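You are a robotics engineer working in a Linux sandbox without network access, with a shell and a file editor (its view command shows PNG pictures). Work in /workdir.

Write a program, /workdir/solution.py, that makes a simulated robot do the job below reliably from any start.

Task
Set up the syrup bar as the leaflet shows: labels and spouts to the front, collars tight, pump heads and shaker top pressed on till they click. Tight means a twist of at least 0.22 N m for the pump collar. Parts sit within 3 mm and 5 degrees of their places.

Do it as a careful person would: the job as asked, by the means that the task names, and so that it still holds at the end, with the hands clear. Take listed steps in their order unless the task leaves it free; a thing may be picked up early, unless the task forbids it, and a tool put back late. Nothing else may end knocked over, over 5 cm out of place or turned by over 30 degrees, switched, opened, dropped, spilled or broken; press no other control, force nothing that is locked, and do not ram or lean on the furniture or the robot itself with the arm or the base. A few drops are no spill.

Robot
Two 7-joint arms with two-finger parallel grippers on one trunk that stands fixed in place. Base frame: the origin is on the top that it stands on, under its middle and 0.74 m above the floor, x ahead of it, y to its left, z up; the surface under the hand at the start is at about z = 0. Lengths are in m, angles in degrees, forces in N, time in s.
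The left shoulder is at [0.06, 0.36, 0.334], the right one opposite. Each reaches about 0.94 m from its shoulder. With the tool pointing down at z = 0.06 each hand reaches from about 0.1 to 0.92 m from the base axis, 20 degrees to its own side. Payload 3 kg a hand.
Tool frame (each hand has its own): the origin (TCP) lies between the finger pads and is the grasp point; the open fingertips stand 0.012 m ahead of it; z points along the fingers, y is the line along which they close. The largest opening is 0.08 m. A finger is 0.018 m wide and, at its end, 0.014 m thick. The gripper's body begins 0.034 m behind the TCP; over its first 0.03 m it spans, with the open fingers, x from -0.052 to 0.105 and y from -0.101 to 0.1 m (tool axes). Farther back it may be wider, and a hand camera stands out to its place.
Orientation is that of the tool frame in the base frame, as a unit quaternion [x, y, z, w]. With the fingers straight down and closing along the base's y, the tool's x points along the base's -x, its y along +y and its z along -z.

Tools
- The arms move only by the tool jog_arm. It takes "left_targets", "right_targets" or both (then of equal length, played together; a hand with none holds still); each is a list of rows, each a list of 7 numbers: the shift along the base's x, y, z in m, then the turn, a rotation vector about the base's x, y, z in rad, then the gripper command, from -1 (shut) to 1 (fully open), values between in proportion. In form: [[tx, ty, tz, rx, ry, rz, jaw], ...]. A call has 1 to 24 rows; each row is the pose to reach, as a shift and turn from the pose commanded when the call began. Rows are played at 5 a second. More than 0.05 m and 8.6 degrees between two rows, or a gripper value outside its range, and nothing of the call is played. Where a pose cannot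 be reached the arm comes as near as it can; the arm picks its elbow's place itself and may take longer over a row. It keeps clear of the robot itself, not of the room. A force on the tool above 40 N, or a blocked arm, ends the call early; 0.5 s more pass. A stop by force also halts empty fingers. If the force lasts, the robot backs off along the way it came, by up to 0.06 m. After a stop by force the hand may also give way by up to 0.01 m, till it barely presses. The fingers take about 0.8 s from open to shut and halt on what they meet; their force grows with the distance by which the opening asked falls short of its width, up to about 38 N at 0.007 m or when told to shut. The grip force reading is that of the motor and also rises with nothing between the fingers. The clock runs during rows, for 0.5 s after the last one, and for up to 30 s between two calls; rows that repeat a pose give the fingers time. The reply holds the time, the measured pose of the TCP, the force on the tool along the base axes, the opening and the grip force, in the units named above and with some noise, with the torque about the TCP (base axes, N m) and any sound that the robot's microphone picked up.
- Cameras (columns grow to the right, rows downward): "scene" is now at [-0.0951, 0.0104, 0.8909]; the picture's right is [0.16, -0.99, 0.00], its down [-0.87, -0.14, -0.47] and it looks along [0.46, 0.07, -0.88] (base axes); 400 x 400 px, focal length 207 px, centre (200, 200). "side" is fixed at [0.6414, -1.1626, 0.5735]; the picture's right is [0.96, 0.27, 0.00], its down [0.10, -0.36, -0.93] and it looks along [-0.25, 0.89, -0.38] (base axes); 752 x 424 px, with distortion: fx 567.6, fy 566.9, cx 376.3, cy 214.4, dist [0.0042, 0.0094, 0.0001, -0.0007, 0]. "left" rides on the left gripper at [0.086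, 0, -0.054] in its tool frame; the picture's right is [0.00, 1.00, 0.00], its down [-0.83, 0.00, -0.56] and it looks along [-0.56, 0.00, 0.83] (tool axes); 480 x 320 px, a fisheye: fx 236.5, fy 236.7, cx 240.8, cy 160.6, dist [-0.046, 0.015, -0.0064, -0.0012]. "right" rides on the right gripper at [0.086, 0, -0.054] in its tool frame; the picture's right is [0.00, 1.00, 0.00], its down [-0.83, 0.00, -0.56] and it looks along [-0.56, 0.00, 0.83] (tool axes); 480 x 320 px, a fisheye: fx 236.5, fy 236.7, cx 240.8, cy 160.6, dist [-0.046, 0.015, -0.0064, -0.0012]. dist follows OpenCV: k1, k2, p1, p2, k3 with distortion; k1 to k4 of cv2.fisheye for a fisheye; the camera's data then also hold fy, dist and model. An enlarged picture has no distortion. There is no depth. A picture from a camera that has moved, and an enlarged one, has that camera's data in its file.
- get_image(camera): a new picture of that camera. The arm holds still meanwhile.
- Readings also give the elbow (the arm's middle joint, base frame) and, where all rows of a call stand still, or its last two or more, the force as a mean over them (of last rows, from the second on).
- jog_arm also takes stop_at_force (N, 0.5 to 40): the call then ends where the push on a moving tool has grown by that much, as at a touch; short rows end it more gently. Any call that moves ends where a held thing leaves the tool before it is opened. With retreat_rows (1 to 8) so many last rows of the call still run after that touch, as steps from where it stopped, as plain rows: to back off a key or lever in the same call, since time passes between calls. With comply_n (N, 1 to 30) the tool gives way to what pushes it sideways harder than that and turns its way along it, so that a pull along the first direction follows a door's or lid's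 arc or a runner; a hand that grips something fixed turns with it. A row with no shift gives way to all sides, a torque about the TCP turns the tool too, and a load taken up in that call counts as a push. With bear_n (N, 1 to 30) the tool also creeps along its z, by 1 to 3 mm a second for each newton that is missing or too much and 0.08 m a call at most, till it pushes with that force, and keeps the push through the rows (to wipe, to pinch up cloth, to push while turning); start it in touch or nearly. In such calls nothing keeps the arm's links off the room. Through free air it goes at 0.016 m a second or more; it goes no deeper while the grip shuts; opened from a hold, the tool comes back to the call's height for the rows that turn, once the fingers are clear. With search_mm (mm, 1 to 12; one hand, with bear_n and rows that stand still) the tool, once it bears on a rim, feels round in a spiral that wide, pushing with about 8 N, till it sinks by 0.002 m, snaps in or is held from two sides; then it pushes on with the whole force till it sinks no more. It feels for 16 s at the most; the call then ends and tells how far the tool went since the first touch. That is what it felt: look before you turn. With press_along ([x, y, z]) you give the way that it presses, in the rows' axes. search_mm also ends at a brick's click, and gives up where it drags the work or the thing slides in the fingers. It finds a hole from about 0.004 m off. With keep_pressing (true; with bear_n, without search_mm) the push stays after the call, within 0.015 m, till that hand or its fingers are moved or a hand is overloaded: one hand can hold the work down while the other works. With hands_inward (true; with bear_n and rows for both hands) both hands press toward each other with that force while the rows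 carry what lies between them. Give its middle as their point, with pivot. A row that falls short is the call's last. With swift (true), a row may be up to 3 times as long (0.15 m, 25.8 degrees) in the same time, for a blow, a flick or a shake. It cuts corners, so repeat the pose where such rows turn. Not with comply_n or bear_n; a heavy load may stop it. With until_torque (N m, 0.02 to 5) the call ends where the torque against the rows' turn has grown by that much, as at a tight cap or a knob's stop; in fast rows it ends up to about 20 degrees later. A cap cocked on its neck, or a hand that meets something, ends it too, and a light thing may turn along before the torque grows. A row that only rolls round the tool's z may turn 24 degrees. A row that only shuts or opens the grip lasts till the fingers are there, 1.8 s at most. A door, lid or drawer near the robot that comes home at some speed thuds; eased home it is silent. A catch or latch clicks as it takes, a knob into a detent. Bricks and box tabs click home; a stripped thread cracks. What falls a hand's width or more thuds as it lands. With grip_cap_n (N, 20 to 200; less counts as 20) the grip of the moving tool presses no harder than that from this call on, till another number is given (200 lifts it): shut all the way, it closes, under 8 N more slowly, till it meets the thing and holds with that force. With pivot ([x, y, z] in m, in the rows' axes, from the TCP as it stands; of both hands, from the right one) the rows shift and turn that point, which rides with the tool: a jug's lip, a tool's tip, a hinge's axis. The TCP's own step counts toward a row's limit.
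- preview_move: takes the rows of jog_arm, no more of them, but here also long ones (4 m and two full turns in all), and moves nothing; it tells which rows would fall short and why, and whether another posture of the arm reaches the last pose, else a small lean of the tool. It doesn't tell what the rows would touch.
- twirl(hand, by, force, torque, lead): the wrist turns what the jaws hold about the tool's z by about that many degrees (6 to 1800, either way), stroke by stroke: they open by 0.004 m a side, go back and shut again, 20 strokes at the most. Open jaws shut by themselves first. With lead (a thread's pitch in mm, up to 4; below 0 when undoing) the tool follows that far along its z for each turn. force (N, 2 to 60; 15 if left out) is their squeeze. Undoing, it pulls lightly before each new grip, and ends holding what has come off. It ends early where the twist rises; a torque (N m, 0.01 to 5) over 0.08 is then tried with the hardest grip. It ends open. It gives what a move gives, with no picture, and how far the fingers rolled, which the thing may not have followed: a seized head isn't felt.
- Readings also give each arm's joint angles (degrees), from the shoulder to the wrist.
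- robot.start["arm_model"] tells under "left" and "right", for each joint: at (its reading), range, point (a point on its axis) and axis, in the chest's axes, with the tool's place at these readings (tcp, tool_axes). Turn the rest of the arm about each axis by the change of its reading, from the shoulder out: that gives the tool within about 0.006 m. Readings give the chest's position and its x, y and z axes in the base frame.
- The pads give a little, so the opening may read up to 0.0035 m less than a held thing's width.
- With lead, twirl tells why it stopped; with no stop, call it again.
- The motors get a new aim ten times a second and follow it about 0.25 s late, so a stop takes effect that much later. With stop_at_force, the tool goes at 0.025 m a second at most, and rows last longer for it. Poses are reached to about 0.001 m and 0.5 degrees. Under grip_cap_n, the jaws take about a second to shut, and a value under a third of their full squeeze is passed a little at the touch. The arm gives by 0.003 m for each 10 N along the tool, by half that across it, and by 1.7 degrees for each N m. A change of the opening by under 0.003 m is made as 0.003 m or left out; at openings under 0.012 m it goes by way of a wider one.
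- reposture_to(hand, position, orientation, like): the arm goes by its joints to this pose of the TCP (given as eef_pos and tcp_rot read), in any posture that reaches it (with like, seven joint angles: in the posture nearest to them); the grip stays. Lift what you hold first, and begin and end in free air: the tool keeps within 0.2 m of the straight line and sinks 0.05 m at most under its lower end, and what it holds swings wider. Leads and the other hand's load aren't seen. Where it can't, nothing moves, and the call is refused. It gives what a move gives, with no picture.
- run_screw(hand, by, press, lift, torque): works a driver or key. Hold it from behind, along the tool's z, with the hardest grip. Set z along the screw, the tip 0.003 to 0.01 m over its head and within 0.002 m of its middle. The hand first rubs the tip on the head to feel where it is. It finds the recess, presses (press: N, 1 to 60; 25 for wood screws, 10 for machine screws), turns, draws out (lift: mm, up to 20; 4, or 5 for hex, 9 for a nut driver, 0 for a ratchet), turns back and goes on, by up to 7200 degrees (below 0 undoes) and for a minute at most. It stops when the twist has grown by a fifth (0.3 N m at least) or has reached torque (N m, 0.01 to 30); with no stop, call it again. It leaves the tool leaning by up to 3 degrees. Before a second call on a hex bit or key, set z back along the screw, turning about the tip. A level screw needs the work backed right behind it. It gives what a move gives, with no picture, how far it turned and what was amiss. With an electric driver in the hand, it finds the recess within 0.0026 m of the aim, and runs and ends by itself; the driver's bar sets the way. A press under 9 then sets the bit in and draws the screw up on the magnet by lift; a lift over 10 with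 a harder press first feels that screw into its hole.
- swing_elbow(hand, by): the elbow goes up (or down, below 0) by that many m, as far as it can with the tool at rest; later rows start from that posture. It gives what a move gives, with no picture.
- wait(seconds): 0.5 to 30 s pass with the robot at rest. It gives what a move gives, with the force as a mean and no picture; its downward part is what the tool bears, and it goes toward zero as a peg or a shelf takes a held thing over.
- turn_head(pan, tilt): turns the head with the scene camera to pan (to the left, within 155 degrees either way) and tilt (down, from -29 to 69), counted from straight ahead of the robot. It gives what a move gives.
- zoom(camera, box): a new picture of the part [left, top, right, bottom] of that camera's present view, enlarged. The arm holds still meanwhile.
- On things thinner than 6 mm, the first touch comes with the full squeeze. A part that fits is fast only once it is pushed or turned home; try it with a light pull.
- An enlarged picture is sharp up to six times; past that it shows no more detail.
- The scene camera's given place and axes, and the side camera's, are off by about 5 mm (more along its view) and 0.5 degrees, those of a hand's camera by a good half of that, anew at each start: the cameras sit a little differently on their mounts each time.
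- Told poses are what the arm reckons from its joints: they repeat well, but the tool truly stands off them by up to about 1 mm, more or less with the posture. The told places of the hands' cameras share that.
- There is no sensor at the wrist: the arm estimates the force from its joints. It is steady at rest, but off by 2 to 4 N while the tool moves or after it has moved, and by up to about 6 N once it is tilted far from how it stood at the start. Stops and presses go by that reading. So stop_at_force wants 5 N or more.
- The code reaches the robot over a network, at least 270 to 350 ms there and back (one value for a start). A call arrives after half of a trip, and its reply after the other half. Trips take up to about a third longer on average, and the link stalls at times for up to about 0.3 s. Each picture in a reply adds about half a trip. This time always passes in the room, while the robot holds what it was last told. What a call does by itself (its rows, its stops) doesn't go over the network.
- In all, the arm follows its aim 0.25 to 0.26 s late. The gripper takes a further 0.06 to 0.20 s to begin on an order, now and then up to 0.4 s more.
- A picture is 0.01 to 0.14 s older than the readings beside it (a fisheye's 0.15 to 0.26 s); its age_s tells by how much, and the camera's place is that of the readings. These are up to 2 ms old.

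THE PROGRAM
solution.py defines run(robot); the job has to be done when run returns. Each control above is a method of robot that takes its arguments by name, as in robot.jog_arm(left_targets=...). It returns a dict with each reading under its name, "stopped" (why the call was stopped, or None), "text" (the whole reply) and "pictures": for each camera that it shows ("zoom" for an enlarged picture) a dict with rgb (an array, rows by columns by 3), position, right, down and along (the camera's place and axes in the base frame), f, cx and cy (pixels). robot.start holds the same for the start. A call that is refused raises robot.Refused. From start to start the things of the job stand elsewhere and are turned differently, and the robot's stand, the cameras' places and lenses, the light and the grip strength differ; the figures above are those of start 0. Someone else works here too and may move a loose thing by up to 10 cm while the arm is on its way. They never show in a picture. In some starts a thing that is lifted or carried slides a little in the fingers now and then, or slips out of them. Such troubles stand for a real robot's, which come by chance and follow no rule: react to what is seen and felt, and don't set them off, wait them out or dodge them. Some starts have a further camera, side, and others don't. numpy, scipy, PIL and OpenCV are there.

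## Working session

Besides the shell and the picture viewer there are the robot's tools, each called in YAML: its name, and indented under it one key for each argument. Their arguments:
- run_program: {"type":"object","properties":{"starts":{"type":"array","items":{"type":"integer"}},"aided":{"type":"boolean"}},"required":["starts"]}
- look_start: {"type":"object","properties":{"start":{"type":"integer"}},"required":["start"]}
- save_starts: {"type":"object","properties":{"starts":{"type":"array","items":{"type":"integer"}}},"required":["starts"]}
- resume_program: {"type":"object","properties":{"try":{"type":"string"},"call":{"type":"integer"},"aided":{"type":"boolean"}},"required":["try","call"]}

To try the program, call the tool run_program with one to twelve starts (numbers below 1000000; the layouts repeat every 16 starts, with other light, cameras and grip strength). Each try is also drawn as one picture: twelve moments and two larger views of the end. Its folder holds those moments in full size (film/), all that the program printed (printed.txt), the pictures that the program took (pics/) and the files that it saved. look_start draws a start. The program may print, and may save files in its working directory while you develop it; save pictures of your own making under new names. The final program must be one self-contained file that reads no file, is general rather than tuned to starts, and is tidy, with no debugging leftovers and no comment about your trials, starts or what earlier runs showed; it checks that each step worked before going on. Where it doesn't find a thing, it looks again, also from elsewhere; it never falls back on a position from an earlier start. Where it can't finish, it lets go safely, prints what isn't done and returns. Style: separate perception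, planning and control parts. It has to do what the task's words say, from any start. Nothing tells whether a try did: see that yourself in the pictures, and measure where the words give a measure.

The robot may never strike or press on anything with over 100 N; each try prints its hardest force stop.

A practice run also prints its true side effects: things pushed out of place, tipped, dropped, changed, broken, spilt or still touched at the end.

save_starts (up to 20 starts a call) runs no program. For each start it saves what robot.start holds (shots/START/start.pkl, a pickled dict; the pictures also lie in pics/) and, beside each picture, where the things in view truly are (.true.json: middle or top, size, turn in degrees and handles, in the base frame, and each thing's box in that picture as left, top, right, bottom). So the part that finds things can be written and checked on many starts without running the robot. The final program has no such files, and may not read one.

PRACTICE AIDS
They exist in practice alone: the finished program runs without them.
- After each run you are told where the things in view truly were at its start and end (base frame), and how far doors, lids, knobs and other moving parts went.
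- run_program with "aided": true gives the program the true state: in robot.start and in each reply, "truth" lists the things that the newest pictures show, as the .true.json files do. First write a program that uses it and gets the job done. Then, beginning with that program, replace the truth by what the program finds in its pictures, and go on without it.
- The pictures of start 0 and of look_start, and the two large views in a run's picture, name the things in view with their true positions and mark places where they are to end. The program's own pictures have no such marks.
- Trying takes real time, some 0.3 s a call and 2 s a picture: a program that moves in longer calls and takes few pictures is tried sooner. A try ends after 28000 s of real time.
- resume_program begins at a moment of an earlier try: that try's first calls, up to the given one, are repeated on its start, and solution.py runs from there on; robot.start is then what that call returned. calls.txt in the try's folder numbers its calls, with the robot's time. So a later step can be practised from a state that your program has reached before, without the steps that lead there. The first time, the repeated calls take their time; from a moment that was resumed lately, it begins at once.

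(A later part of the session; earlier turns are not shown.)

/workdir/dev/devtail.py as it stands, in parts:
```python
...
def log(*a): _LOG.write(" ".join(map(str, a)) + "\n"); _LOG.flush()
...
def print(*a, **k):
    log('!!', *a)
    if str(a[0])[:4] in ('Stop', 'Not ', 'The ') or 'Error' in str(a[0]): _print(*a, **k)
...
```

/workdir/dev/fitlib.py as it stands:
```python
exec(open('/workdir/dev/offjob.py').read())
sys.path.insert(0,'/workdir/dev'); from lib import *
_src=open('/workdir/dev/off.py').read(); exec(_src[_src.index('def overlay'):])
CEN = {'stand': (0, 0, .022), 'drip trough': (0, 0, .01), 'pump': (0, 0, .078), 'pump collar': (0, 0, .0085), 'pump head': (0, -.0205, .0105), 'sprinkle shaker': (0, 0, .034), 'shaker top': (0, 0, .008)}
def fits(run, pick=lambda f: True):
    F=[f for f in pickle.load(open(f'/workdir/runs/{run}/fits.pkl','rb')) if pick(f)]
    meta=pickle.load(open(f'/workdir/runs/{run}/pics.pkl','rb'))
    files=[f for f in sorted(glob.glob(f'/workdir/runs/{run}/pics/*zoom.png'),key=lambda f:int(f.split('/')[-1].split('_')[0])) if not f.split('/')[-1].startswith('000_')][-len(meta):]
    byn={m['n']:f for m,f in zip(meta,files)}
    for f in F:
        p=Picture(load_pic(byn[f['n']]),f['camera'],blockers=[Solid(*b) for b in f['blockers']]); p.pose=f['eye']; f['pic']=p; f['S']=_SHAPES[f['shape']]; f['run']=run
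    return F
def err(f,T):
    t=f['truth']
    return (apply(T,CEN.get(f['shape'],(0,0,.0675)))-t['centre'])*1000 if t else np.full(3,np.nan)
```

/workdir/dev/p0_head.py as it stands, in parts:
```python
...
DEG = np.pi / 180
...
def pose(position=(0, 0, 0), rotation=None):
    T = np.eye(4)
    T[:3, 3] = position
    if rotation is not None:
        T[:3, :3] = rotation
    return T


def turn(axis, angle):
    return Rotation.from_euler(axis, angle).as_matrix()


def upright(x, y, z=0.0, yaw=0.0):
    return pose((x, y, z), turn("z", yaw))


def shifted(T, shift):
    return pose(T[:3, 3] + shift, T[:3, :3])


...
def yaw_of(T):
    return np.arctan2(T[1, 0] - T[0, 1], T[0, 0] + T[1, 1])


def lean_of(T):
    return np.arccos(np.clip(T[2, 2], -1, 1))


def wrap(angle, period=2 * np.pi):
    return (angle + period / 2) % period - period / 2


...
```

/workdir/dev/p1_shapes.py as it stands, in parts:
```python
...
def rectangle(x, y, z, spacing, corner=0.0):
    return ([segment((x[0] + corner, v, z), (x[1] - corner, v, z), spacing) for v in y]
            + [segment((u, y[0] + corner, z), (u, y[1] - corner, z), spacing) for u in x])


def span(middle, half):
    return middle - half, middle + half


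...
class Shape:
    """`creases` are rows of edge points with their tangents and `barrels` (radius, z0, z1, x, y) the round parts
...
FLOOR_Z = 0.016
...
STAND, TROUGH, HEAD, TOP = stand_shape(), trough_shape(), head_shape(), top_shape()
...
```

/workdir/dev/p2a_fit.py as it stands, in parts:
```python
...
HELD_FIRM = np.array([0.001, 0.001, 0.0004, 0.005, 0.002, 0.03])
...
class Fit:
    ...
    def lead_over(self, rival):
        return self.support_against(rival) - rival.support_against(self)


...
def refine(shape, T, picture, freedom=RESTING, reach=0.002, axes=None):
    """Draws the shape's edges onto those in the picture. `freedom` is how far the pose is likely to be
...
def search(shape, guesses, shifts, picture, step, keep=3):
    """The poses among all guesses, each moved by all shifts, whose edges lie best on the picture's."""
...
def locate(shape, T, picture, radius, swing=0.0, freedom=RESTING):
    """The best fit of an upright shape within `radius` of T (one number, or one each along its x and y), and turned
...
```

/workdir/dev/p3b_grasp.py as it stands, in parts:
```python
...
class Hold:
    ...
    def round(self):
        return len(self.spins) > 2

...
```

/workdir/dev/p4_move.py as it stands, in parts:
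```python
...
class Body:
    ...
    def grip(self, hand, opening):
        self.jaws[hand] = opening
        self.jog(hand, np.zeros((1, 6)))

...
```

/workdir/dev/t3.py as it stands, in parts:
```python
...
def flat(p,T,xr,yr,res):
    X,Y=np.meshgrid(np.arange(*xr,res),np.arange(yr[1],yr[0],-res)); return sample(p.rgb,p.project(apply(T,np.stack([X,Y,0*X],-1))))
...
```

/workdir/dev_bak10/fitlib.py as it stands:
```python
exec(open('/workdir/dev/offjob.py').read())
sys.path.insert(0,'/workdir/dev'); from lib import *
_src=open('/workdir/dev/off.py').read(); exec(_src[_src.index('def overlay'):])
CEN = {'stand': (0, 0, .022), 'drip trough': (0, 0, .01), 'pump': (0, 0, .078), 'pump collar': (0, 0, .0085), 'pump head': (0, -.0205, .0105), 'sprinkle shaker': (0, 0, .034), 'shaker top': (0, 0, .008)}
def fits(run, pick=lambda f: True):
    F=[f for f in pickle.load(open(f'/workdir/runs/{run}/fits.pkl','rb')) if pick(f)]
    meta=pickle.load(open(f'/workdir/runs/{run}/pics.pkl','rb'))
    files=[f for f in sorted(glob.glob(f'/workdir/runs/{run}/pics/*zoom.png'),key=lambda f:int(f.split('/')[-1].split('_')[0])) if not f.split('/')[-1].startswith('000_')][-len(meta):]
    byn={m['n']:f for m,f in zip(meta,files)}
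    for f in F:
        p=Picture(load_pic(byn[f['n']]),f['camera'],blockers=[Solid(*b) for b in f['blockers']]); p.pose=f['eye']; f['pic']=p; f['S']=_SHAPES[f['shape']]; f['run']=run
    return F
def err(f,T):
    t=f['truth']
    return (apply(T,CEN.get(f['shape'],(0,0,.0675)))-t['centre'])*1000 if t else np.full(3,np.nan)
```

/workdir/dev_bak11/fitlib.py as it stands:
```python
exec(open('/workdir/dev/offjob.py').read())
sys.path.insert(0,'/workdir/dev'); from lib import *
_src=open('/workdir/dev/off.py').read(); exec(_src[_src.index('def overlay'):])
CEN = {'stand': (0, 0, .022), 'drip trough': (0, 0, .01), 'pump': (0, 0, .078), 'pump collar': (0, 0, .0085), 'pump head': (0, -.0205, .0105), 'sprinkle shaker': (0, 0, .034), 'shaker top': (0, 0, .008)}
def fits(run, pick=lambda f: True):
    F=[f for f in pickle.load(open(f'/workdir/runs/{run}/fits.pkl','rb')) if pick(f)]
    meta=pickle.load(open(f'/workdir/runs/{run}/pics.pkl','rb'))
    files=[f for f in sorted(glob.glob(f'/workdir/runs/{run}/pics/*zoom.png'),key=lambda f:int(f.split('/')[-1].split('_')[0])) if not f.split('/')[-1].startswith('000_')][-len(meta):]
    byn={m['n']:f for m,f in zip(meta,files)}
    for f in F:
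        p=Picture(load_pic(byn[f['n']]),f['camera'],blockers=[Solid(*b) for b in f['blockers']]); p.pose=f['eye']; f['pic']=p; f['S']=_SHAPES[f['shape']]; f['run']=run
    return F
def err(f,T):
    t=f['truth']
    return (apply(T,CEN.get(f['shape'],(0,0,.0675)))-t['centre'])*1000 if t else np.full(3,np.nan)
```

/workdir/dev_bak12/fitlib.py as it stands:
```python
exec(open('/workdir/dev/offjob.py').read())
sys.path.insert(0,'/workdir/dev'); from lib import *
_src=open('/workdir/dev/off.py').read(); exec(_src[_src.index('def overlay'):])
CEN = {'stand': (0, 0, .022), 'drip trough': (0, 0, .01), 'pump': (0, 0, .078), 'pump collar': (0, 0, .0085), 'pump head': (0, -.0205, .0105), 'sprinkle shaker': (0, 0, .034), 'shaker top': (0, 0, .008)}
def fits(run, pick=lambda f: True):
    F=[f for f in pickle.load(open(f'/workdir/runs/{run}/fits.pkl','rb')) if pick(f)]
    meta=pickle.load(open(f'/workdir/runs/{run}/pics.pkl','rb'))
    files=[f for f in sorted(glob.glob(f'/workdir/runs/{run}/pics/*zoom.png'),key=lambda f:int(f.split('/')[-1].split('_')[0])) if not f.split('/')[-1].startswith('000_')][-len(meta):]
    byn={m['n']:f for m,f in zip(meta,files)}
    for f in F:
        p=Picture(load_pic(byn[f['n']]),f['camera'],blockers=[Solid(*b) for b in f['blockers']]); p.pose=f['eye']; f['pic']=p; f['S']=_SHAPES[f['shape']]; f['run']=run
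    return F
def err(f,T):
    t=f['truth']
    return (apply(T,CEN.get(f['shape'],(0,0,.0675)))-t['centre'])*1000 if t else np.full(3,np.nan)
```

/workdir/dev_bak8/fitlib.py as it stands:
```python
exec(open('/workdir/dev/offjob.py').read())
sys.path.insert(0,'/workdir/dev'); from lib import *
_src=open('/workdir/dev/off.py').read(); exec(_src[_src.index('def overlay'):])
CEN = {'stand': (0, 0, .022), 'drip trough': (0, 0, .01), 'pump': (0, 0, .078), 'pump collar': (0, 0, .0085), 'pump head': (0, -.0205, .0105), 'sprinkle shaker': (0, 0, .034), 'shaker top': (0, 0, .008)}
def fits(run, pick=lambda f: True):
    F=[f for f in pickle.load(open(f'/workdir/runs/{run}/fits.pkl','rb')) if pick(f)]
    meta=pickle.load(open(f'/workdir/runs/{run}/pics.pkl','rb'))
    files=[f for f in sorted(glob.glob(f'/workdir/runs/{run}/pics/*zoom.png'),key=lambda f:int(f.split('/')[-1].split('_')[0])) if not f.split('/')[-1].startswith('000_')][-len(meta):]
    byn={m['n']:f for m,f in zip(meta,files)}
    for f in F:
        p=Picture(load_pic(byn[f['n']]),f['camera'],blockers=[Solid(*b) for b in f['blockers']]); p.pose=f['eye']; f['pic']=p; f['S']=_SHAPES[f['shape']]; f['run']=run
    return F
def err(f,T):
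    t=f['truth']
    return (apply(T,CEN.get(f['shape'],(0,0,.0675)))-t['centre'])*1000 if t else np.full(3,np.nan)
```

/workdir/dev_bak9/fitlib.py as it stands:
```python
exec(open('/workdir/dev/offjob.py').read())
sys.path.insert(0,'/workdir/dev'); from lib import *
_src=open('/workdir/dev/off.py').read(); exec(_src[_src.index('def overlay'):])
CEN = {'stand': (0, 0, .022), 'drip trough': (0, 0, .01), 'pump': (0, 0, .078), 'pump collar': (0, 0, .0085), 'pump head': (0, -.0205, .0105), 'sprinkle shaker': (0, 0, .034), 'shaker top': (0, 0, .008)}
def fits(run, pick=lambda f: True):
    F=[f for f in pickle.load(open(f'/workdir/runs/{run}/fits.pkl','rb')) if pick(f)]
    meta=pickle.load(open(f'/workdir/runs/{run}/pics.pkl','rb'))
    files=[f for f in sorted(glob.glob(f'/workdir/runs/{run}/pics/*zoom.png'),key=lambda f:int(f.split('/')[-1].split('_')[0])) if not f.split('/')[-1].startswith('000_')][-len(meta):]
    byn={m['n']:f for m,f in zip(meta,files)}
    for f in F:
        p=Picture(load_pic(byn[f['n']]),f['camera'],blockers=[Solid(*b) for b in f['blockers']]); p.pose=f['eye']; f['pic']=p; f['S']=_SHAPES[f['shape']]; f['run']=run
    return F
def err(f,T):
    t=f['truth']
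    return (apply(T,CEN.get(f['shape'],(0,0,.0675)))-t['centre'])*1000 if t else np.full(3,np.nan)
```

```bash
cd /workdir; export OMP_NUM_THREADS=1 OPENBLAS_NUM_THREADS=1; cat > /tmp/t1.py <<'EOF'
exec(open('/workdir/dev/fitlib.py').read())
LOOSE=np.array([0.002,0.003,0.003,0.1,0.01,0.02])
for run in sorted(r.split('/')[-1] for p in sys.argv[1:] for r in glob.glob('/workdir/runs/'+p)):
    try: F=fits(run,lambda f:f['shape']=='drip trough' and f['kind']=='rest' and f['T'][2,3]>.01)
    except Exception as e: continue
    for f in F:
        T=upright(*f['fit'][:2,3],FLOOR_Z,yaw_of(f['fit'])); p=f['pic']; flat=refine(TROUGH,T,p); out=[]
        for s in (1,-1):
            G=T@pose((0,0,0.003),turn('x',s*9*DEG)); r=locate(TROUGH,G,p,(0.001,0.004)); out.append(f'{r.support:.2f} lead {r.lead_over(flat):5.2f}')
        fr=refine(TROUGH,T,p,LOOSE,0.003)
        print(run[:3],run[9:],f['n'],'truth tilt',f['truth'] and f['truth']['tilt'],f'flat {flat.support:.2f} |',*out,f'| free {fr.support:.2f} lean {np.degrees(lean_of(fr.pose)):.1f} z {fr.pose[2,3]*1000-16:.1f}')
EOF
python3 /tmp/t1.py '042_*' '041_*' '039_*' '038_*'
```

```text
038 156 85 truth tilt 0 flat 0.57 | 0.48 lead -0.08 0.49 lead -0.04 | free 0.74 lean 1.2 z 2.1
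038 157 77 truth tilt 0 flat 0.64 | 0.50 lead -0.13 0.50 lead -0.25 | free 0.76 lean 0.9 z 1.8
038 158 106 truth tilt 0 flat 0.59 | 0.54 lead -0.04 0.57 lead -0.05 | free 0.58 lean 0.7 z 0.0
038 159 79 truth tilt 0 flat 0.63 | 0.51 lead -0.16 0.54 lead -0.17 | free 0.71 lean 0.4 z 1.0
038 163 74 truth tilt 0 flat 0.65 | 0.48 lead -0.16 0.61 lead  0.01 | free 0.71 lean 0.4 z 0.9
038 165 95 truth tilt 0 flat 0.57 | 0.55 lead -0.03 0.56 lead -0.04 | free 0.64 lean 0.8 z 1.2
038 167 129 truth tilt 0 flat 0.67 | 0.42 lead -0.33 0.48 lead -0.24 | free 0.68 lean 0.5 z -0.1
038 168 80 truth tilt 0 flat 0.68 | 0.56 lead -0.15 0.51 lead -0.14 | free 0.77 lean 0.3 z 1.3
038 173 122 truth tilt 0 flat 0.67 | 0.46 lead -0.24 0.52 lead -0.27 | free 0.71 lean 0.6 z 1.0
038 174 82 truth tilt 0 flat 0.54 | 0.58 lead  0.08 0.45 lead -0.04 | free 0.66 lean 0.6 z 2.3
038 175 79 truth tilt 0 flat 0.48 | 0.49 lead -0.04 0.43 lead -0.07 | free 0.61 lean 1.0 z 2.4
039 176 120 truth tilt 0 flat 0.56 | 0.48 lead -0.13 0.52 lead -0.06 | free 0.58 lean 0.8 z 0.2
039 177 74 truth tilt 0 flat 0.57 | 0.55 lead -0.11 0.51 lead -0.10 | free 0.65 lean 0.7 z 1.3
039 178 87 truth tilt 0 flat 0.61 | 0.51 lead -0.08 0.55 lead -0.12 | free 0.62 lean 0.2 z 0.7
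039 179 75 truth tilt 0 flat 0.48 | 0.52 lead  0.04 0.36 lead -0.07 | free 0.66 lean 0.7 z 1.8
039 180 98 truth tilt 0 flat 0.71 | 0.51 lead -0.32 0.51 lead -0.15 | free 0.78 lean 0.7 z 1.5
039 181 76 truth tilt 0 flat 0.65 | 0.62 lead -0.04 0.56 lead -0.10 | free 0.69 lean 0.5 z 1.2
039 182 74 truth tilt 0 flat 0.67 | 0.58 lead -0.07 0.55 lead -0.10 | free 0.73 lean 0.8 z 1.7
039 183 145 truth tilt 0 flat 0.61 | 0.48 lead -0.15 0.34 lead -0.28 | free 0.64 lean 1.4 z 0.7
039 188 72 truth tilt 0 flat 0.67 | 0.50 lead -0.33 0.52 lead -0.07 | free 0.71 lean 0.6 z 0.8
039 189 80 truth tilt 0 flat 0.65 | 0.53 lead -0.22 0.55 lead -0.16 | free 0.82 lean 1.9 z 1.6
041 184 83 truth tilt 0 flat 0.56 | 0.44 lead -0.21 0.46 lead -0.19 | free 0.61 lean 0.3 z 1.6
041 185 105 truth tilt 0 flat 0.64 | 0.57 lead -0.08 0.53 lead -0.16 | free 0.69 lean 0.7 z 0.1
041 186 121 truth tilt 0 flat 0.58 | 0.53 lead -0.11 0.59 lead -0.06 | free 0.62 lean 0.6 z -0.9
041 187 78 truth tilt 0 flat 0.51 | 0.55 lead -0.05 0.47 lead -0.03 | free 0.60 lean 0.3 z 2.0
041 190 87 truth tilt 0 flat 0.58 | 0.59 lead  0.04 0.44 lead -0.13 | free 0.69 lean 0.8 z 2.4
041 191 132 truth tilt 0 flat 0.66 | 0.55 lead -0.11 0.51 lead -0.15 | free 0.69 lean 0.3 z 0.6
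041 195 106 truth tilt 0 flat 0.54 | 0.46 lead -0.11 0.51 lead  0.02 | free 0.68 lean 0.4 z 1.5
041 197 74 truth tilt 0 flat 0.65 | 0.61 lead -0.06 0.59 lead -0.01 | free 0.68 lean 0.8 z 1.1
041 198 73 truth tilt 0 flat 0.66 | 0.53 lead -0.14 0.53 lead -0.14 | free 0.72 lean 1.0 z 1.7
041 205 78 truth tilt 0 flat 0.64 | 0.50 lead -0.27 0.57 lead -0.09 | free 0.78 lean 1.0 z 2.0
042 208 78 truth tilt 0 flat 0.64 | 0.51 lead -0.20 0.54 lead -0.09 | free 0.74 lean 0.8 z 2.4
042 209 71 truth tilt 0 flat 0.53 | 0.56 lead -0.09 0.46 lead -0.17 | free 0.64 lean 0.8 z 2.0
042 210 87 truth tilt 0 flat 0.53 | 0.51 lead -0.01 0.43 lead -0.01 | free 0.60 lean 0.6 z 1.1
042 211 76 truth tilt 0 flat 0.63 | 0.50 lead -0.14 0.54 lead -0.04 | free 0.69 lean 0.5 z 0.8
042 212 72 truth tilt 0 flat 0.65 | 0.47 lead -0.30 0.49 lead -0.13 | free 0.75 lean 0.7 z 1.2
042 213 72 truth tilt 0 flat 0.61 | 0.58 lead -0.08 0.53 lead -0.06 | free 0.63 lean 0.2 z 1.0
042 214 81 truth tilt 0 flat 0.45 | 0.45 lead  0.00 0.45 lead -0.05 | free 0.54 lean 2.6 z 0.3
042 215 158 truth tilt 9 flat 0.42 | 0.44 lead  0.09 0.31 lead -0.12 | free 0.42 lean 3.4 z 1.8
042 216 77 truth tilt 0 flat 0.63 | 0.53 lead -0.11 0.55 lead -0.10 | free 0.69 lean 0.7 z 1.2
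042 217 72 truth tilt 0 flat 0.54 | 0.55 lead -0.02 0.51 lead -0.05 | free 0.58 lean 0.7 z 0.5
```

```bash
cd /workdir; export OMP_NUM_THREADS=1 OPENBLAS_NUM_THREADS=1; cat > /tmp/t2.py <<'EOF'
import glob,re,pickle,numpy as np
from scipy.spatial.transform import Rotation
for d in sorted(d for p in ('029','032','035','036','038','039','041','042') for d in glob.glob(f'/workdir/runs/{p}_start*')):
    try: L=open(d+'/log.txt').read(); meta={m['n']:m for m in pickle.load(open(d+'/pics.pkl','rb'))}
    except: continue
    if '== cake' not in L: continue
    S=L[L.index('== drip trough'):L.index('== cake')]
    for m in re.finditer(r"#(\d+) jog_arm \{'bear_n.*?\} ([lr]) .*?p \[(.*?)\].*?first touch: (\[.*?\])(.*)",S):
        n=int(m[1]); h={'l':'left','r':'right'}[m[2]]; a=max(k for k in meta if k<n); b=min(k for k in meta if k>n)
        R=lambda n:Rotation.from_quat(meta[n][h+'_tcp_rot'])
        print(d[-12:],n,b-n,np.degrees((R(b)*R(a).inv()).as_rotvec()).round(1),m[3],m[4],m[5][:110])
EOF
python3 /tmp/t2.py
```

```text
029_start120 115 3 [-1.7 -0.1  0.3] 0.3611, 0.219, 0.0356 [-0.0005, -0.0051, -0.0033]  | stopped in row 3 (right hand): it sank and bears again, or is held from two sides; the commanded pose is no
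032_start100 82 5 [   0.     1.3 -179.8] 0.3841, -0.0222, 0.0363 [-0.0006, -0.0022, 0.0001]  | stopped in row 3 (right hand): it sank and bears again, or is held from two sides; the commanded pose is no
039_start177 71 3 [ 1.1 -0.1 -0.7] 0.3335, -0.1225, 0.038 [-0.0017, -0.0011, -0.0002]  | stopped in row 3 (left hand): it sank and bears again, or is held from two sides; the commanded pose is now
039_start183 142 3 [-0.3 -0.9  0.1] 0.3364, 0.1985, 0.038 [0.0001, 0.0019, -0.0061]  | stopped in row 3 (right hand): it sank and bears again, or is held from two sides; the commanded pose is no
039_start189 77 3 [-0.5  0.3  0.3] 0.3309, -0.1052, 0.0361 [-0.0041, 0.0023, -0.0048]  | stopped in row 3 (left hand): it sank and bears again, or is held from two sides; the commanded pose is now
042_start209 68 3 [ 0.  -0.1 -0.2] 0.3337, -0.1192, 0.0377 [-0.0014, 0.0008, -0.0001]  | stopped in row 3 (left hand): it sank and bears again, or is held from two sides; the commanded pose is now
042_start210 84 3 [-0.1 -0.7  3.6] 0.3441, 0.1839, 0.0364 [-0.0012, -0.0025, -0.0002] 
042_start212 69 3 [ 0.9 -0.6 -0.3] 0.3823, -0.0192, 0.0353 [-0.0023, 0.0004, -0.0022]  | stopped in row 3 (left hand): it sank and bears again, or is held from two sides; the commanded pose is now
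042_start214 78 3 [2.  0.7 0.7] 0.3112, 0.0194, 0.0372 [-0.0027, -0.0044, -0.0005] 
042_start215 109 5 [ 0.4 -0.1  0.1] 0.3381, 0.1952, 0.0387 [-0.0017, -0.0011, -0.0051]  | stopped in row 3 (right hand): it sank and bears again, or is held from two sides; the commanded pose is no
042_start215 155 3 [ 0.5 -5.7  0.6] 0.3409, 0.1968, 0.0392 [-0.0003, -0.0025, -0.0046]  | stopped in row 3 (right hand): it sank and bears again, or is held from two sides; the commanded pose is no
```

```bash
cd /workdir; W=170 dev/ctx 042_start209 'the shaker top slipped' 14 36
```

```text
 #568 measure shaker top 0.73 304 moved [ 0.1 0.9 -0.2] 0.1 
#569 jog l d=[ -7.5 -4. -17.8] j=0.60 n=1 p [0.1868 -0.2511 0.0605] F [1.6 -2.1 1.1] w 0.0641 0.0 
#570 jog {F10} l d=[-19. -12.4 -44.6] j=0.60 n=3 p [0.1671 -0.2634 0.0166] F [2.5 -1.7 1.0] w 0.0641 0.1 
 #571 measure shaker top 0.61 146 moved [-0.8 -0.6 -0.7] 1.2 
#572 jog l d=[-0.1 -0.4 0.1] j=0.60 n=1 p [0.1673 -0.2634 0.0167] F [2.6 -1.7 1.1] w 0.0641 0.1 
#573 jog l d=[-0.2 -0.4 0. ] j=0.60 n=1 p [0.1674 -0.2647 0.0168] F [1.9 -2.1 0.1] w 0.0641 0.0 
#574 jog l d=[-0.3 0.4 -0. ] j=0.60 n=1 p [0.1672 -0.2634 0.0167] F [1.8 -2.5 -0.2] w 0.0641 0.0 
#575 jog l d=[-0.2 -0.4 0. ] j=0.60 n=1 p [0.167 -0.2638 0.0167] F [1.7 -2.4 -0.1] w 0.0641 0.1 
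#576 jog l d=[0. 0. 0.] j=-1.00 n=1 p [0.1669 -0.2638 0.0166] F [1.7 -2.6 -0.2] w 0.045 36.3 
#577 jog l d=[ 0. 0. 40.] j=-1.00 n=3 p [0.1668 -0.2636 0.0568] F [1.4 -2.8 -1.3] w 0.045 35.8 
#578 rep l p [0.2206 0.0021 0.2517] F [-0.3 -0.6 0.4] w 0.0349 0.1 dq 2 heard: thud | stopped: the held thing left the tool; the commanded pose is now the measured one
!! shaker top: the arm stopped on its way: stopped: the held thing left the tool; the commanded pose is now the measured one
#579 rep l p [0.1668 -0.264 0.0569] F [2.1 -2.4 0.7] w 0.0 28.3 dq 0 
!! shaker top: the shaker top slipped in the fingers
#580 jog l d=[ 0. -0. 0.] j=-1.00 n=1 p [0.1668 -0.2639 0.057] F [2.2 -2.3 0.6] w 0.0 28.3 
#581 rep l p [0.1669 -0.2637 0.1167] F [1.1 -2.8 -0.8] w 0.0 28.1 dq 0 
#582 rep l p [0.2084 -0.1919 0.2138] F [0.8 -2.0 -0.1] w 0.0 28.2 dq 2 
 #583 found shaker top#0 [ 43. -266. 0.] 
#584 rep r p [0.3581 -0.151 0.8424] F [-0.6 0.9 0.1] w 0.0619 0.0 dq 0 
#585 rep l p [0.2126 -0.1842 0.1815] F [2.8 -0.5 0.4] w 0.0 28.1 dq 1 
#586 rep l p [0.0801 -0.1868 0.1586] F [2.1 -0.9 0.8] w 0.0 27.9 dq 1 
#587 rep l p [0.0532 -0.1977 0.138] F [2.5 -0.1 1.3] w 0.0 27.6 dq 1 
 #588 measure shaker top#0 0.26 126 moved [ 0.1 -0.1 0. ] -0.3 
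!! shaker top: the shaker top is not where it was
#589 rep r p [0.4237 -0.3608 0.8421] F [0.2 1.4 0.1] w 0.0619 0.1 dq 1 
#590 rep l p [0.1301 -0.1779 0.1304] F [1.9 -1.0 1.5] w 0.0 27.9 dq 1 
#591 rep l p [0.1412 -0.1289 0.204] F [1.0 -1.0 -0.8] w 0.0 27.7 dq 5 
 #592 found shaker top#1 [ 68. -276. 0.] 
!! shaker top: there is no way to get there
!! shaker top: there is no way to get there
!! shaker top: there is no way to get there
!! shaker top: there is no way to get there
!! shaker top: there is no way to get there
!! shaker top: there is no way to get there
!! shaker top: there is no way to get there
!! Stopped: the shaker top could not be fitted.
#593 rep l p [0.1411 -0.1291 0.3342] F [1.6 -1.4 -0.2] w 0.0 28.0 dq 1 
#594 rep l p [0.3891 0.207 0.8424] F [1.9 -0.7 0.9] w 0.0 28.4 dq 7 
!! Not done or not confirmed: shaker top.
#595 get_image {camera: scene}
REAL 1450 cpu 306 MB 410
```

```bash
cd /workdir; cat > /tmp/t2.py <<'EOF'
import glob,re,numpy as np
tot=0
for d in sorted(d for p in ('027','028','029','032','035','036','038','039','041','042') for d in glob.glob(f'/workdir/runs/{p}_start*')):
    try: L=open(d+'/log.txt').read().split('\n')
    except: continue
    tot+=1; site=''; prev=None; grip=None
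    ok=any('is set up' in l for l in L)
    for i,l in enumerate(L):
        if l.startswith('=='): site=l[3:]
        m=re.search(r' t ([\d.]+) p \[(.*?)\]',l)
        if m and 'j=-1.00 n=1' in l and 'd=[0. 0. 0.]' in l and 'bear' not in l: grip=(float(m[1]),np.array(m[2].split(','),float),i)
        if 'left the tool' in l and l.startswith('#'):
            p=np.array(m[2].split(','),float); nxt=[k for k in L[i:i+40] if 'found' in k or 'TRUTH' in k][:1]
            print(d[-12:].replace('_start',':'),'OK ' if ok else 'BAD',site[:22].ljust(22),l.split()[1][:3],'calls since grip',sum(k.startswith('#') for k in L[grip[2]:i]),f'dt {float(m[1])-grip[0]:.0f}','from',(grip[1]*1000).round().astype(int),'at',(p*1000).round().astype(int),'thud'*('thud' in l),re.sub(' +',' ',nxt[0])[:60] if nxt else '')
print(tot)
EOF
python3 /tmp/t2.py
```

```text
027:101 BAD cake batter flask      jog calls since grip 1 dt 2 from [437 244 128] at [437 244 188]   #77 found cake batter flask [438. 243. 0.] ERR [ 0.4 -0.8 -
027:101 BAD pump of the chocolate  jog calls since grip 1 dt 3 from [ 468 -405  137] at [ 468 -404  266]  
027:105 BAD sprinkle shaker        rep calls since grip 3 dt 5 from [377 419  45] at [480 337 186]  
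028:115 OK  drip trough            jog calls since grip 1 dt 2 from [ 259 -112   20] at [ 259 -112   70]   #56 found drip trough [ 248. -113. 0.] ERR [-1. 0. 0.] yaw 
/029:98 BAD raspberry flask        rep calls since grip 2 dt 4 from [457 556 128] at [493 474 232] thud  #225 found raspberry flask [489. 483. 0.] ERR [-0.6 -2.1 -0
/029:98 BAD head of the chocolate  rep calls since grip 2 dt 3 from [ 345 -113   14] at [ 355 -112  122]  
032:101 BAD head of the chocolate  rep calls since grip 3 dt 4 from [234 296  17] at [292 254 173]   #474 found pump head [419. 189. 0.] 
032:101 BAD head of the chocolate  rep calls since grip 2 dt 4 from [461 272  14] at [509 147 223]   #670 found pump head#1 [612. 187. 0.] 
032:105 OK  chocolate flask        jog calls since grip 1 dt 2 from [506 202 128] at [505 202 188]   #110 found chocolate flask [506. 202. 0.] ERR [-1. 1.3 -0.5
/032:98 OK  shaker top             rep calls since grip 3 dt 5 from [255  -4  16] at [336 -15 225] thud  #541 found shaker top#1 [ 557. -494. 0.] 
035:105 BAD DROPPED 201 pump [ 486 jog calls since grip 5 dt 12 from [167   0  37] at [191   6  90]   #263 TRUTH new place pump [0.139, -0.041, 0.01] -20.0 85
035:105 BAD DROPPED 396 pump [ 479 rep calls since grip 3 dt 7 from [197  24  17] at [255  -4 227] thud  #525 found pump#0 [178. -41. 0.] ERR [-0.3 1.8 -0. ] yaw -9
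036:153 OK  cake batter flask      jog calls since grip 1 dt 2 from [187 349 132] at [187 350 187]   #136 found cake batter flask [187. 352. 0.] ERR [-1.5 2.6 -
036:153 OK  sprinkle shaker        jog calls since grip 1 dt 2 from [377 421  46] at [377 421  86]   #596 found sprinkle shaker#0 [366. 438. 0.] ERR [-10.1 -0.5
038:157 OK  raspberry flask        jog calls since grip 1 dt 2 from [520 207 128] at [520 207 176]   #149 found raspberry flask [520. 206. 0.] ERR [ 0.7 0. -0.5
038:157 OK  pump of the raspberry  jog calls since grip 1 dt 2 from [ 442 -520  138] at [ 442 -519  228]  
038:157 OK  head of the chocolate  rep calls since grip 8 dt 12 from [ 356 -383   16] at [ 555 -500  226] thud  #511 found pump head#2 [ 583. -419. 0.] ERR [ 0.9 -0.5 -0.6
038:157 OK  sprinkle shaker        jog calls since grip 1 dt 2 from [405 300  46] at [405 300  86]   #682 found sprinkle shaker#0 [429. 300. 0.] ERR [ 0.8 3.2 -
038:157 OK  sprinkle shaker        jog calls since grip 2 dt 3 from [405 300  46] at [405 300  86]   #682 found sprinkle shaker#0 [429. 300. 0.] ERR [ 0.8 3.2 -
038:167 OK  pump of the mint flask jog calls since grip 1 dt 2 from [ 512 -268  138] at [ 512 -268  245]  
038:174 OK  chocolate flask        jog calls since grip 1 dt 2 from [491 286 128] at [491 286 178]   #129 found chocolate flask [492. 285. 0.] ERR [ 0.7 -0.1 -0
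039:180 OK  drip trough            jog calls since grip 1 dt 2 from [277 -16  20] at [277 -16  80]   #63 found drip trough [282. -21. 0.] ERR [ 0.9 -2.1 -0. ] y
039:180 OK  head of the chocolate  rep calls since grip 3 dt 5 from [198 138  14] at [323 103 223] thud  #483 found pump head#2 [319. 178. 0.] 
039:182 OK  cake batter flask      jog calls since grip 1 dt 2 from [356 256 129] at [355 257 189]   #89 TRUTH new place cake batter syrup flask [0.362, 0.262, 
041:195 OK  drip trough            jog calls since grip 1 dt 2 from [ 260 -112   20] at [ 260 -112   80]   #61 found drip trough [ 252. -112. 0.] ERR [-1.1 1.6 0. ] y
041:197 OK  mint flask             rep calls since grip 2 dt 4 from [206  11 129] at [222 -12 206]   #158 found mint flask#0 [257. 66. 0.] ERR [-0.9 0.3 0. ] ya
041:205 OK  sprinkle shaker        jog calls since grip 1 dt 2 from [405 302  46] at [405 302  86]   #590 found sprinkle shaker#0 [388. 304. 0.] ERR [ -1. 9.4 -
042:209 BAD shaker top             rep calls since grip 2 dt 6 from [ 167 -264   17] at [221   2 252] thud  #583 found shaker top#0 [ 43. -266. 0.] 
042:210 OK  cake batter flask      jog calls since grip 1 dt 2 from [551 499 129] at [550 500 188]   #106 found cake batter flask#0 [585. 568. 0.] 
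042:210 OK  cake batter flask      jog calls since grip 1 dt 2 from [520 430 129] at [518 430 184]   #245 found cake batter flask [521. 436. 0.] ERR [ 0.1 1.9 -
042:213 OK  cake batter flask      jog calls since grip 1 dt 2 from [436 242 128] at [436 243 178]   #85 found cake batter flask [438. 242. 0.] ERR [-0.6 -2.1 -
042:216 OK  head of the mint flask rep calls since grip 3 dt 6 from [181  67  14] at [379 122 253]   #470 TRUTH new place pump head [0.146, 0.23, 0.011] -98.0 0
98
```

```bash
cd /workdir; cat > /tmp/t2.py <<'EOF'
import glob,re,pickle,numpy as np,collections
from scipy.spatial.transform import Rotation
lean=collections.defaultdict(list); rows=[]
for d in sorted(d for p in ('036','038','039','041','042') for d in glob.glob(f'/workdir/runs/{p}_start*')):
    try: L=open(d+'/log.txt').read(); meta={m['n']:m for m in pickle.load(open(d+'/pics.pkl','rb'))}
    except: continue
    if '== cake' not in L: continue
    S=L[L.index('== drip trough'):L.index('== cake')].split('\n')
    z=lambda l:float(re.search(r' p \[.*?, .*?, (.*?)\]',l)[1])*1000
    g=[l for l in S if 'd=[0. 0. 0.] j=-1.00 n=1' in l][-1]; r=[l for l in S if 'j=-0.55 n=1' in l and 'd=[0. 0. 0.]' in l][-1]
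    ih=[l for l in S if 'in hand' in l][-1]; ez=float(re.search(r'ERR \[(.*?)\]',ih)[1].split()[2])
    k=[i for i,l in enumerate(S) if "'stop_at_force': 7}" in l][-1]
    rows.append(f"{d[-3:]}:{z(r)-z(g)-16:.1f}/{z(S[k])-z(g)-16:.1f}/{ez:.1f}"+'S'*any('search_mm' in l for l in S)+'+'*("force': 11" in S[k+1]))
    for part in L.split('== ')[1:]:
        for m in re.finditer(r"#(\d+) jog_arm \{'bear_n.*?\} ([lr]) .*?p \[(.*?)\].*?first touch: (\[.*?\])(.*)\n(.*)",part):
            n=int(m[1]); h={'l':'left','r':'right'}[m[2]]; a=max(k for k in meta if k<n); b=min([k for k in meta if k>n]+[9999])
            if b-n<=4 and not m[6].startswith('!!'):
                R=lambda n:Rotation.from_quat(meta[n][h+'_tcp_rot']); lean[part.split('\n')[0].split(' of ')[0].split()[-1]].append(round(float(np.degrees(np.linalg.norm((R(b)*R(a).inv()).as_rotvec()[:2]))),1))
print(*rows); print(dict(lean))
EOF
python3 /tmp/t2.py; grep -n "def trough_shape" -A12 dev/p1_shapes.py
```

```text
144:0.2/0.3/0.7 145:-0.1/0.0/1.1 146:-0.3/-0.2/-0.4 147:-0.0/-0.0/-0.2 148:-0.1/-0.1/0.7 150:0.0/0.1/1.3 151:0.3/2.4/1.7+ 152:0.1/0.0/-0.2 153:0.2/0.6/1.9+ 154:0.0/0.0/0.5 155:0.1/1.3/0.5+ 156:0.1/0.1/1.2 157:0.0/0.1/1.3 158:0.1/1.7/0.1+ 159:0.0/0.0/1.2 163:-0.2/-0.3/0.3 165:0.3/0.3/0.9 167:0.4/0.5/0.4 168:0.3/0.3/1.1 173:-0.2/-0.1/0.7 174:-0.1/0.0/1.3+ 175:0.1/0.1/-0.1 176:0.5/0.5/0.4 177:-0.4/-0.0/1.9S+ 178:0.6/0.5/0.4 179:-0.1/0.1/1.6+ 180:0.0/0.1/-0.2 181:-0.2/-0.1/-0.0 182:0.1/0.1/-1.1 183:-0.1/6.2/1.8S+ 188:0.1/0.2/0.8 189:0.1/5.9/1.4S+ 184:0.6/0.5/0.3 185:0.2/0.3/1.1 186:-0.4/3.0/0.9+ 187:0.1/1.7/-0.4+ 190:-0.1/-0.0/1.7 191:-0.2/-0.1/0.4 195:0.1/0.1/-0.7 197:0.0/1.7/1.8+ 198:0.2/-0.1/0.6 205:-0.1/-0.0/0.8 208:-0.1/-0.1/1.3 209:-0.2/0.2/1.5S+ 210:-0.2/3.0/1.8S+ 211:1.8/4.3/-0.3+ 212:-0.4/2.7/0.8S+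 213:0.0/0.1/0.3 214:-0.7/-0.1/2.6S+ 215:1.2/5.8/-0.8S+ 216:0.0/0.0/0.5 217:0.4/0.4/1.2
{'head': [0.6, 0.6], 'shaker': [0.2, 0.5, 0.6, 0.2], 'flask': [0.8], 'trough': [1.1, 1.0, 0.6, 0.1, 0.7, 1.1, 2.1, 5.7]}
183:def trough_shape():
184-    x, y, inside = span(0, 0.145), span(0, 0.02), (span(0, 0.1424), span(0, 0.0174))
185-    creases = (rectangle(span(0, 0.1445), span(0, 0.0197), 0.019, 0.002, 0.005) + rectangle(*inside, 0.0195, 0.002, 0.004)
186-               + rectangle(*inside, 0.002, 0.002, 0.004) + rectangle(x, y, 0.001, 0.004, 0.006))
187-    creases = [rows[::3] if len(rows) > 30 else rows for rows in creases]
188-    opaque = walls(span(0, 0.1442), span(0, 0.0192), (0, 0.019), 0.0014) + [box(x, y, (0, 0.001))]
189-    return Shape("drip trough", creases, opaque, walls(x, y, (0, 0.02), 0.0015), lid=0.02, symmetry=np.pi)
190-
191-
192-def rack_shape():
193-    x, y = span(0, 0.109), span(0, 0.0217)
194-    creases = rectangle(x, y, RACK_Z, 0.004) + [circle(0.0136, RACK_Z + 0.0015, 16, hole) for hole in RACK_HOLES]
195-    return Shape("rack", creases, [box(x, y, (RACK_Z - 0.012, RACK_Z))], [box(x, span(0, 0.031), (0, RACK_Z))],
```

```bash
cd /workdir; export OMP_NUM_THREADS=1 OPENBLAS_NUM_THREADS=1; cat > /tmp/t1.py <<'EOF'
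exec(open('/workdir/dev/fitlib.py').read())
def model(d1,d2,d3):
    x, y, inside = span(0, 0.145), span(0, 0.02), (span(0, 0.1424), span(0, 0.0174))
    creases = (rectangle(span(0, 0.1445), span(0, 0.0197), 0.019+d1, 0.002, 0.005) + rectangle(*inside, 0.0195+d2, 0.002, 0.004)
               + rectangle(*inside, 0.002+d3, 0.002, 0.004) + rectangle(x, y, 0.001, 0.004, 0.006))
    creases = [rows[::3] if len(rows) > 30 else rows for rows in creases]
    return Shape("drip trough", creases, TROUGH.opaque, TROUGH.bulk, lid=0.02, symmetry=np.pi)
Ms={k:model(*np.array(k)/1000) for k in [(0,0,0),(.5,.5,0),(1,.5,0),(1,1,0),(.5,.5,.5),(1,1,1),(0,0,1),(1,.5,1)]}
res={k:[[],[]] for k in Ms}
for run in sorted(r.split('/')[-1] for p in sys.argv[1:] for r in glob.glob('/workdir/runs/'+p)):
    try: F=fits(run,lambda f:f['shape']=='drip trough' and f['truth'] and f['truth']['tilt']<3)
    except Exception as e: continue
    for f in F:
        for k,M in Ms.items():
            if f['kind']=='rest':
                r=refine(M,f['fit'],f['pic']); e=err(f,r.pose); res[k][0].append((r.support,abs(e@f['fit'][:3,1]),abs(np.degrees(wrap(yaw_of(r.pose)-f['truth']['yaw']*DEG,np.pi)))))
            else:
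                T=shifted(f['fit'],-err(f,f['fit'])/1000*[0,0,1]); r=refine(M,T,f['pic'],HELD_FIRM,0.0012,f['tool']); r=refine(M,r.pose,f['pic'],HELD_FIRM,0.0012,f['tool']); e=err(f,r.pose); res[k][1].append((r.support,e[2],abs(e[2]),abs(e@f['fit'][:3,1])))
        f['pic']._tones={}
for k,(a,b) in res.items(): print(k,len(a),np.mean(a,0).round(3),len(b),np.mean(b,0).round(3))
EOF
python3 /tmp/t1.py '042_*' '041_*' '039_*'
```

```text
(0, 0, 0) 131 [0.609 0.627 0.261] 60 [0.611 0.396 0.718 0.924]
(0.5, 0.5, 0) 131 [0.597 0.634 0.257] 60 [0.598 0.179 0.554 0.918]
(1, 0.5, 0) 131 [0.602 0.659 0.26 ] 60 [0.588 0.162 0.528 0.915]
(1, 1, 0) 131 [0.594 0.691 0.258] 60 [0.588 0.138 0.489 0.904]
(0.5, 0.5, 0.5) 131 [0.61  0.633 0.257] 60 [0.612 0.231 0.642 0.908]
(1, 1, 1) 131 [0.61  0.686 0.255] 60 [0.608 0.115 0.502 0.904]
(0, 0, 1) 131 [0.614 0.626 0.26 ] 60 [0.597 0.359 0.676 0.891]
(1, 0.5, 1) 131 [0.621 0.661 0.257] 60 [0.61  0.085 0.554 0.892]
```

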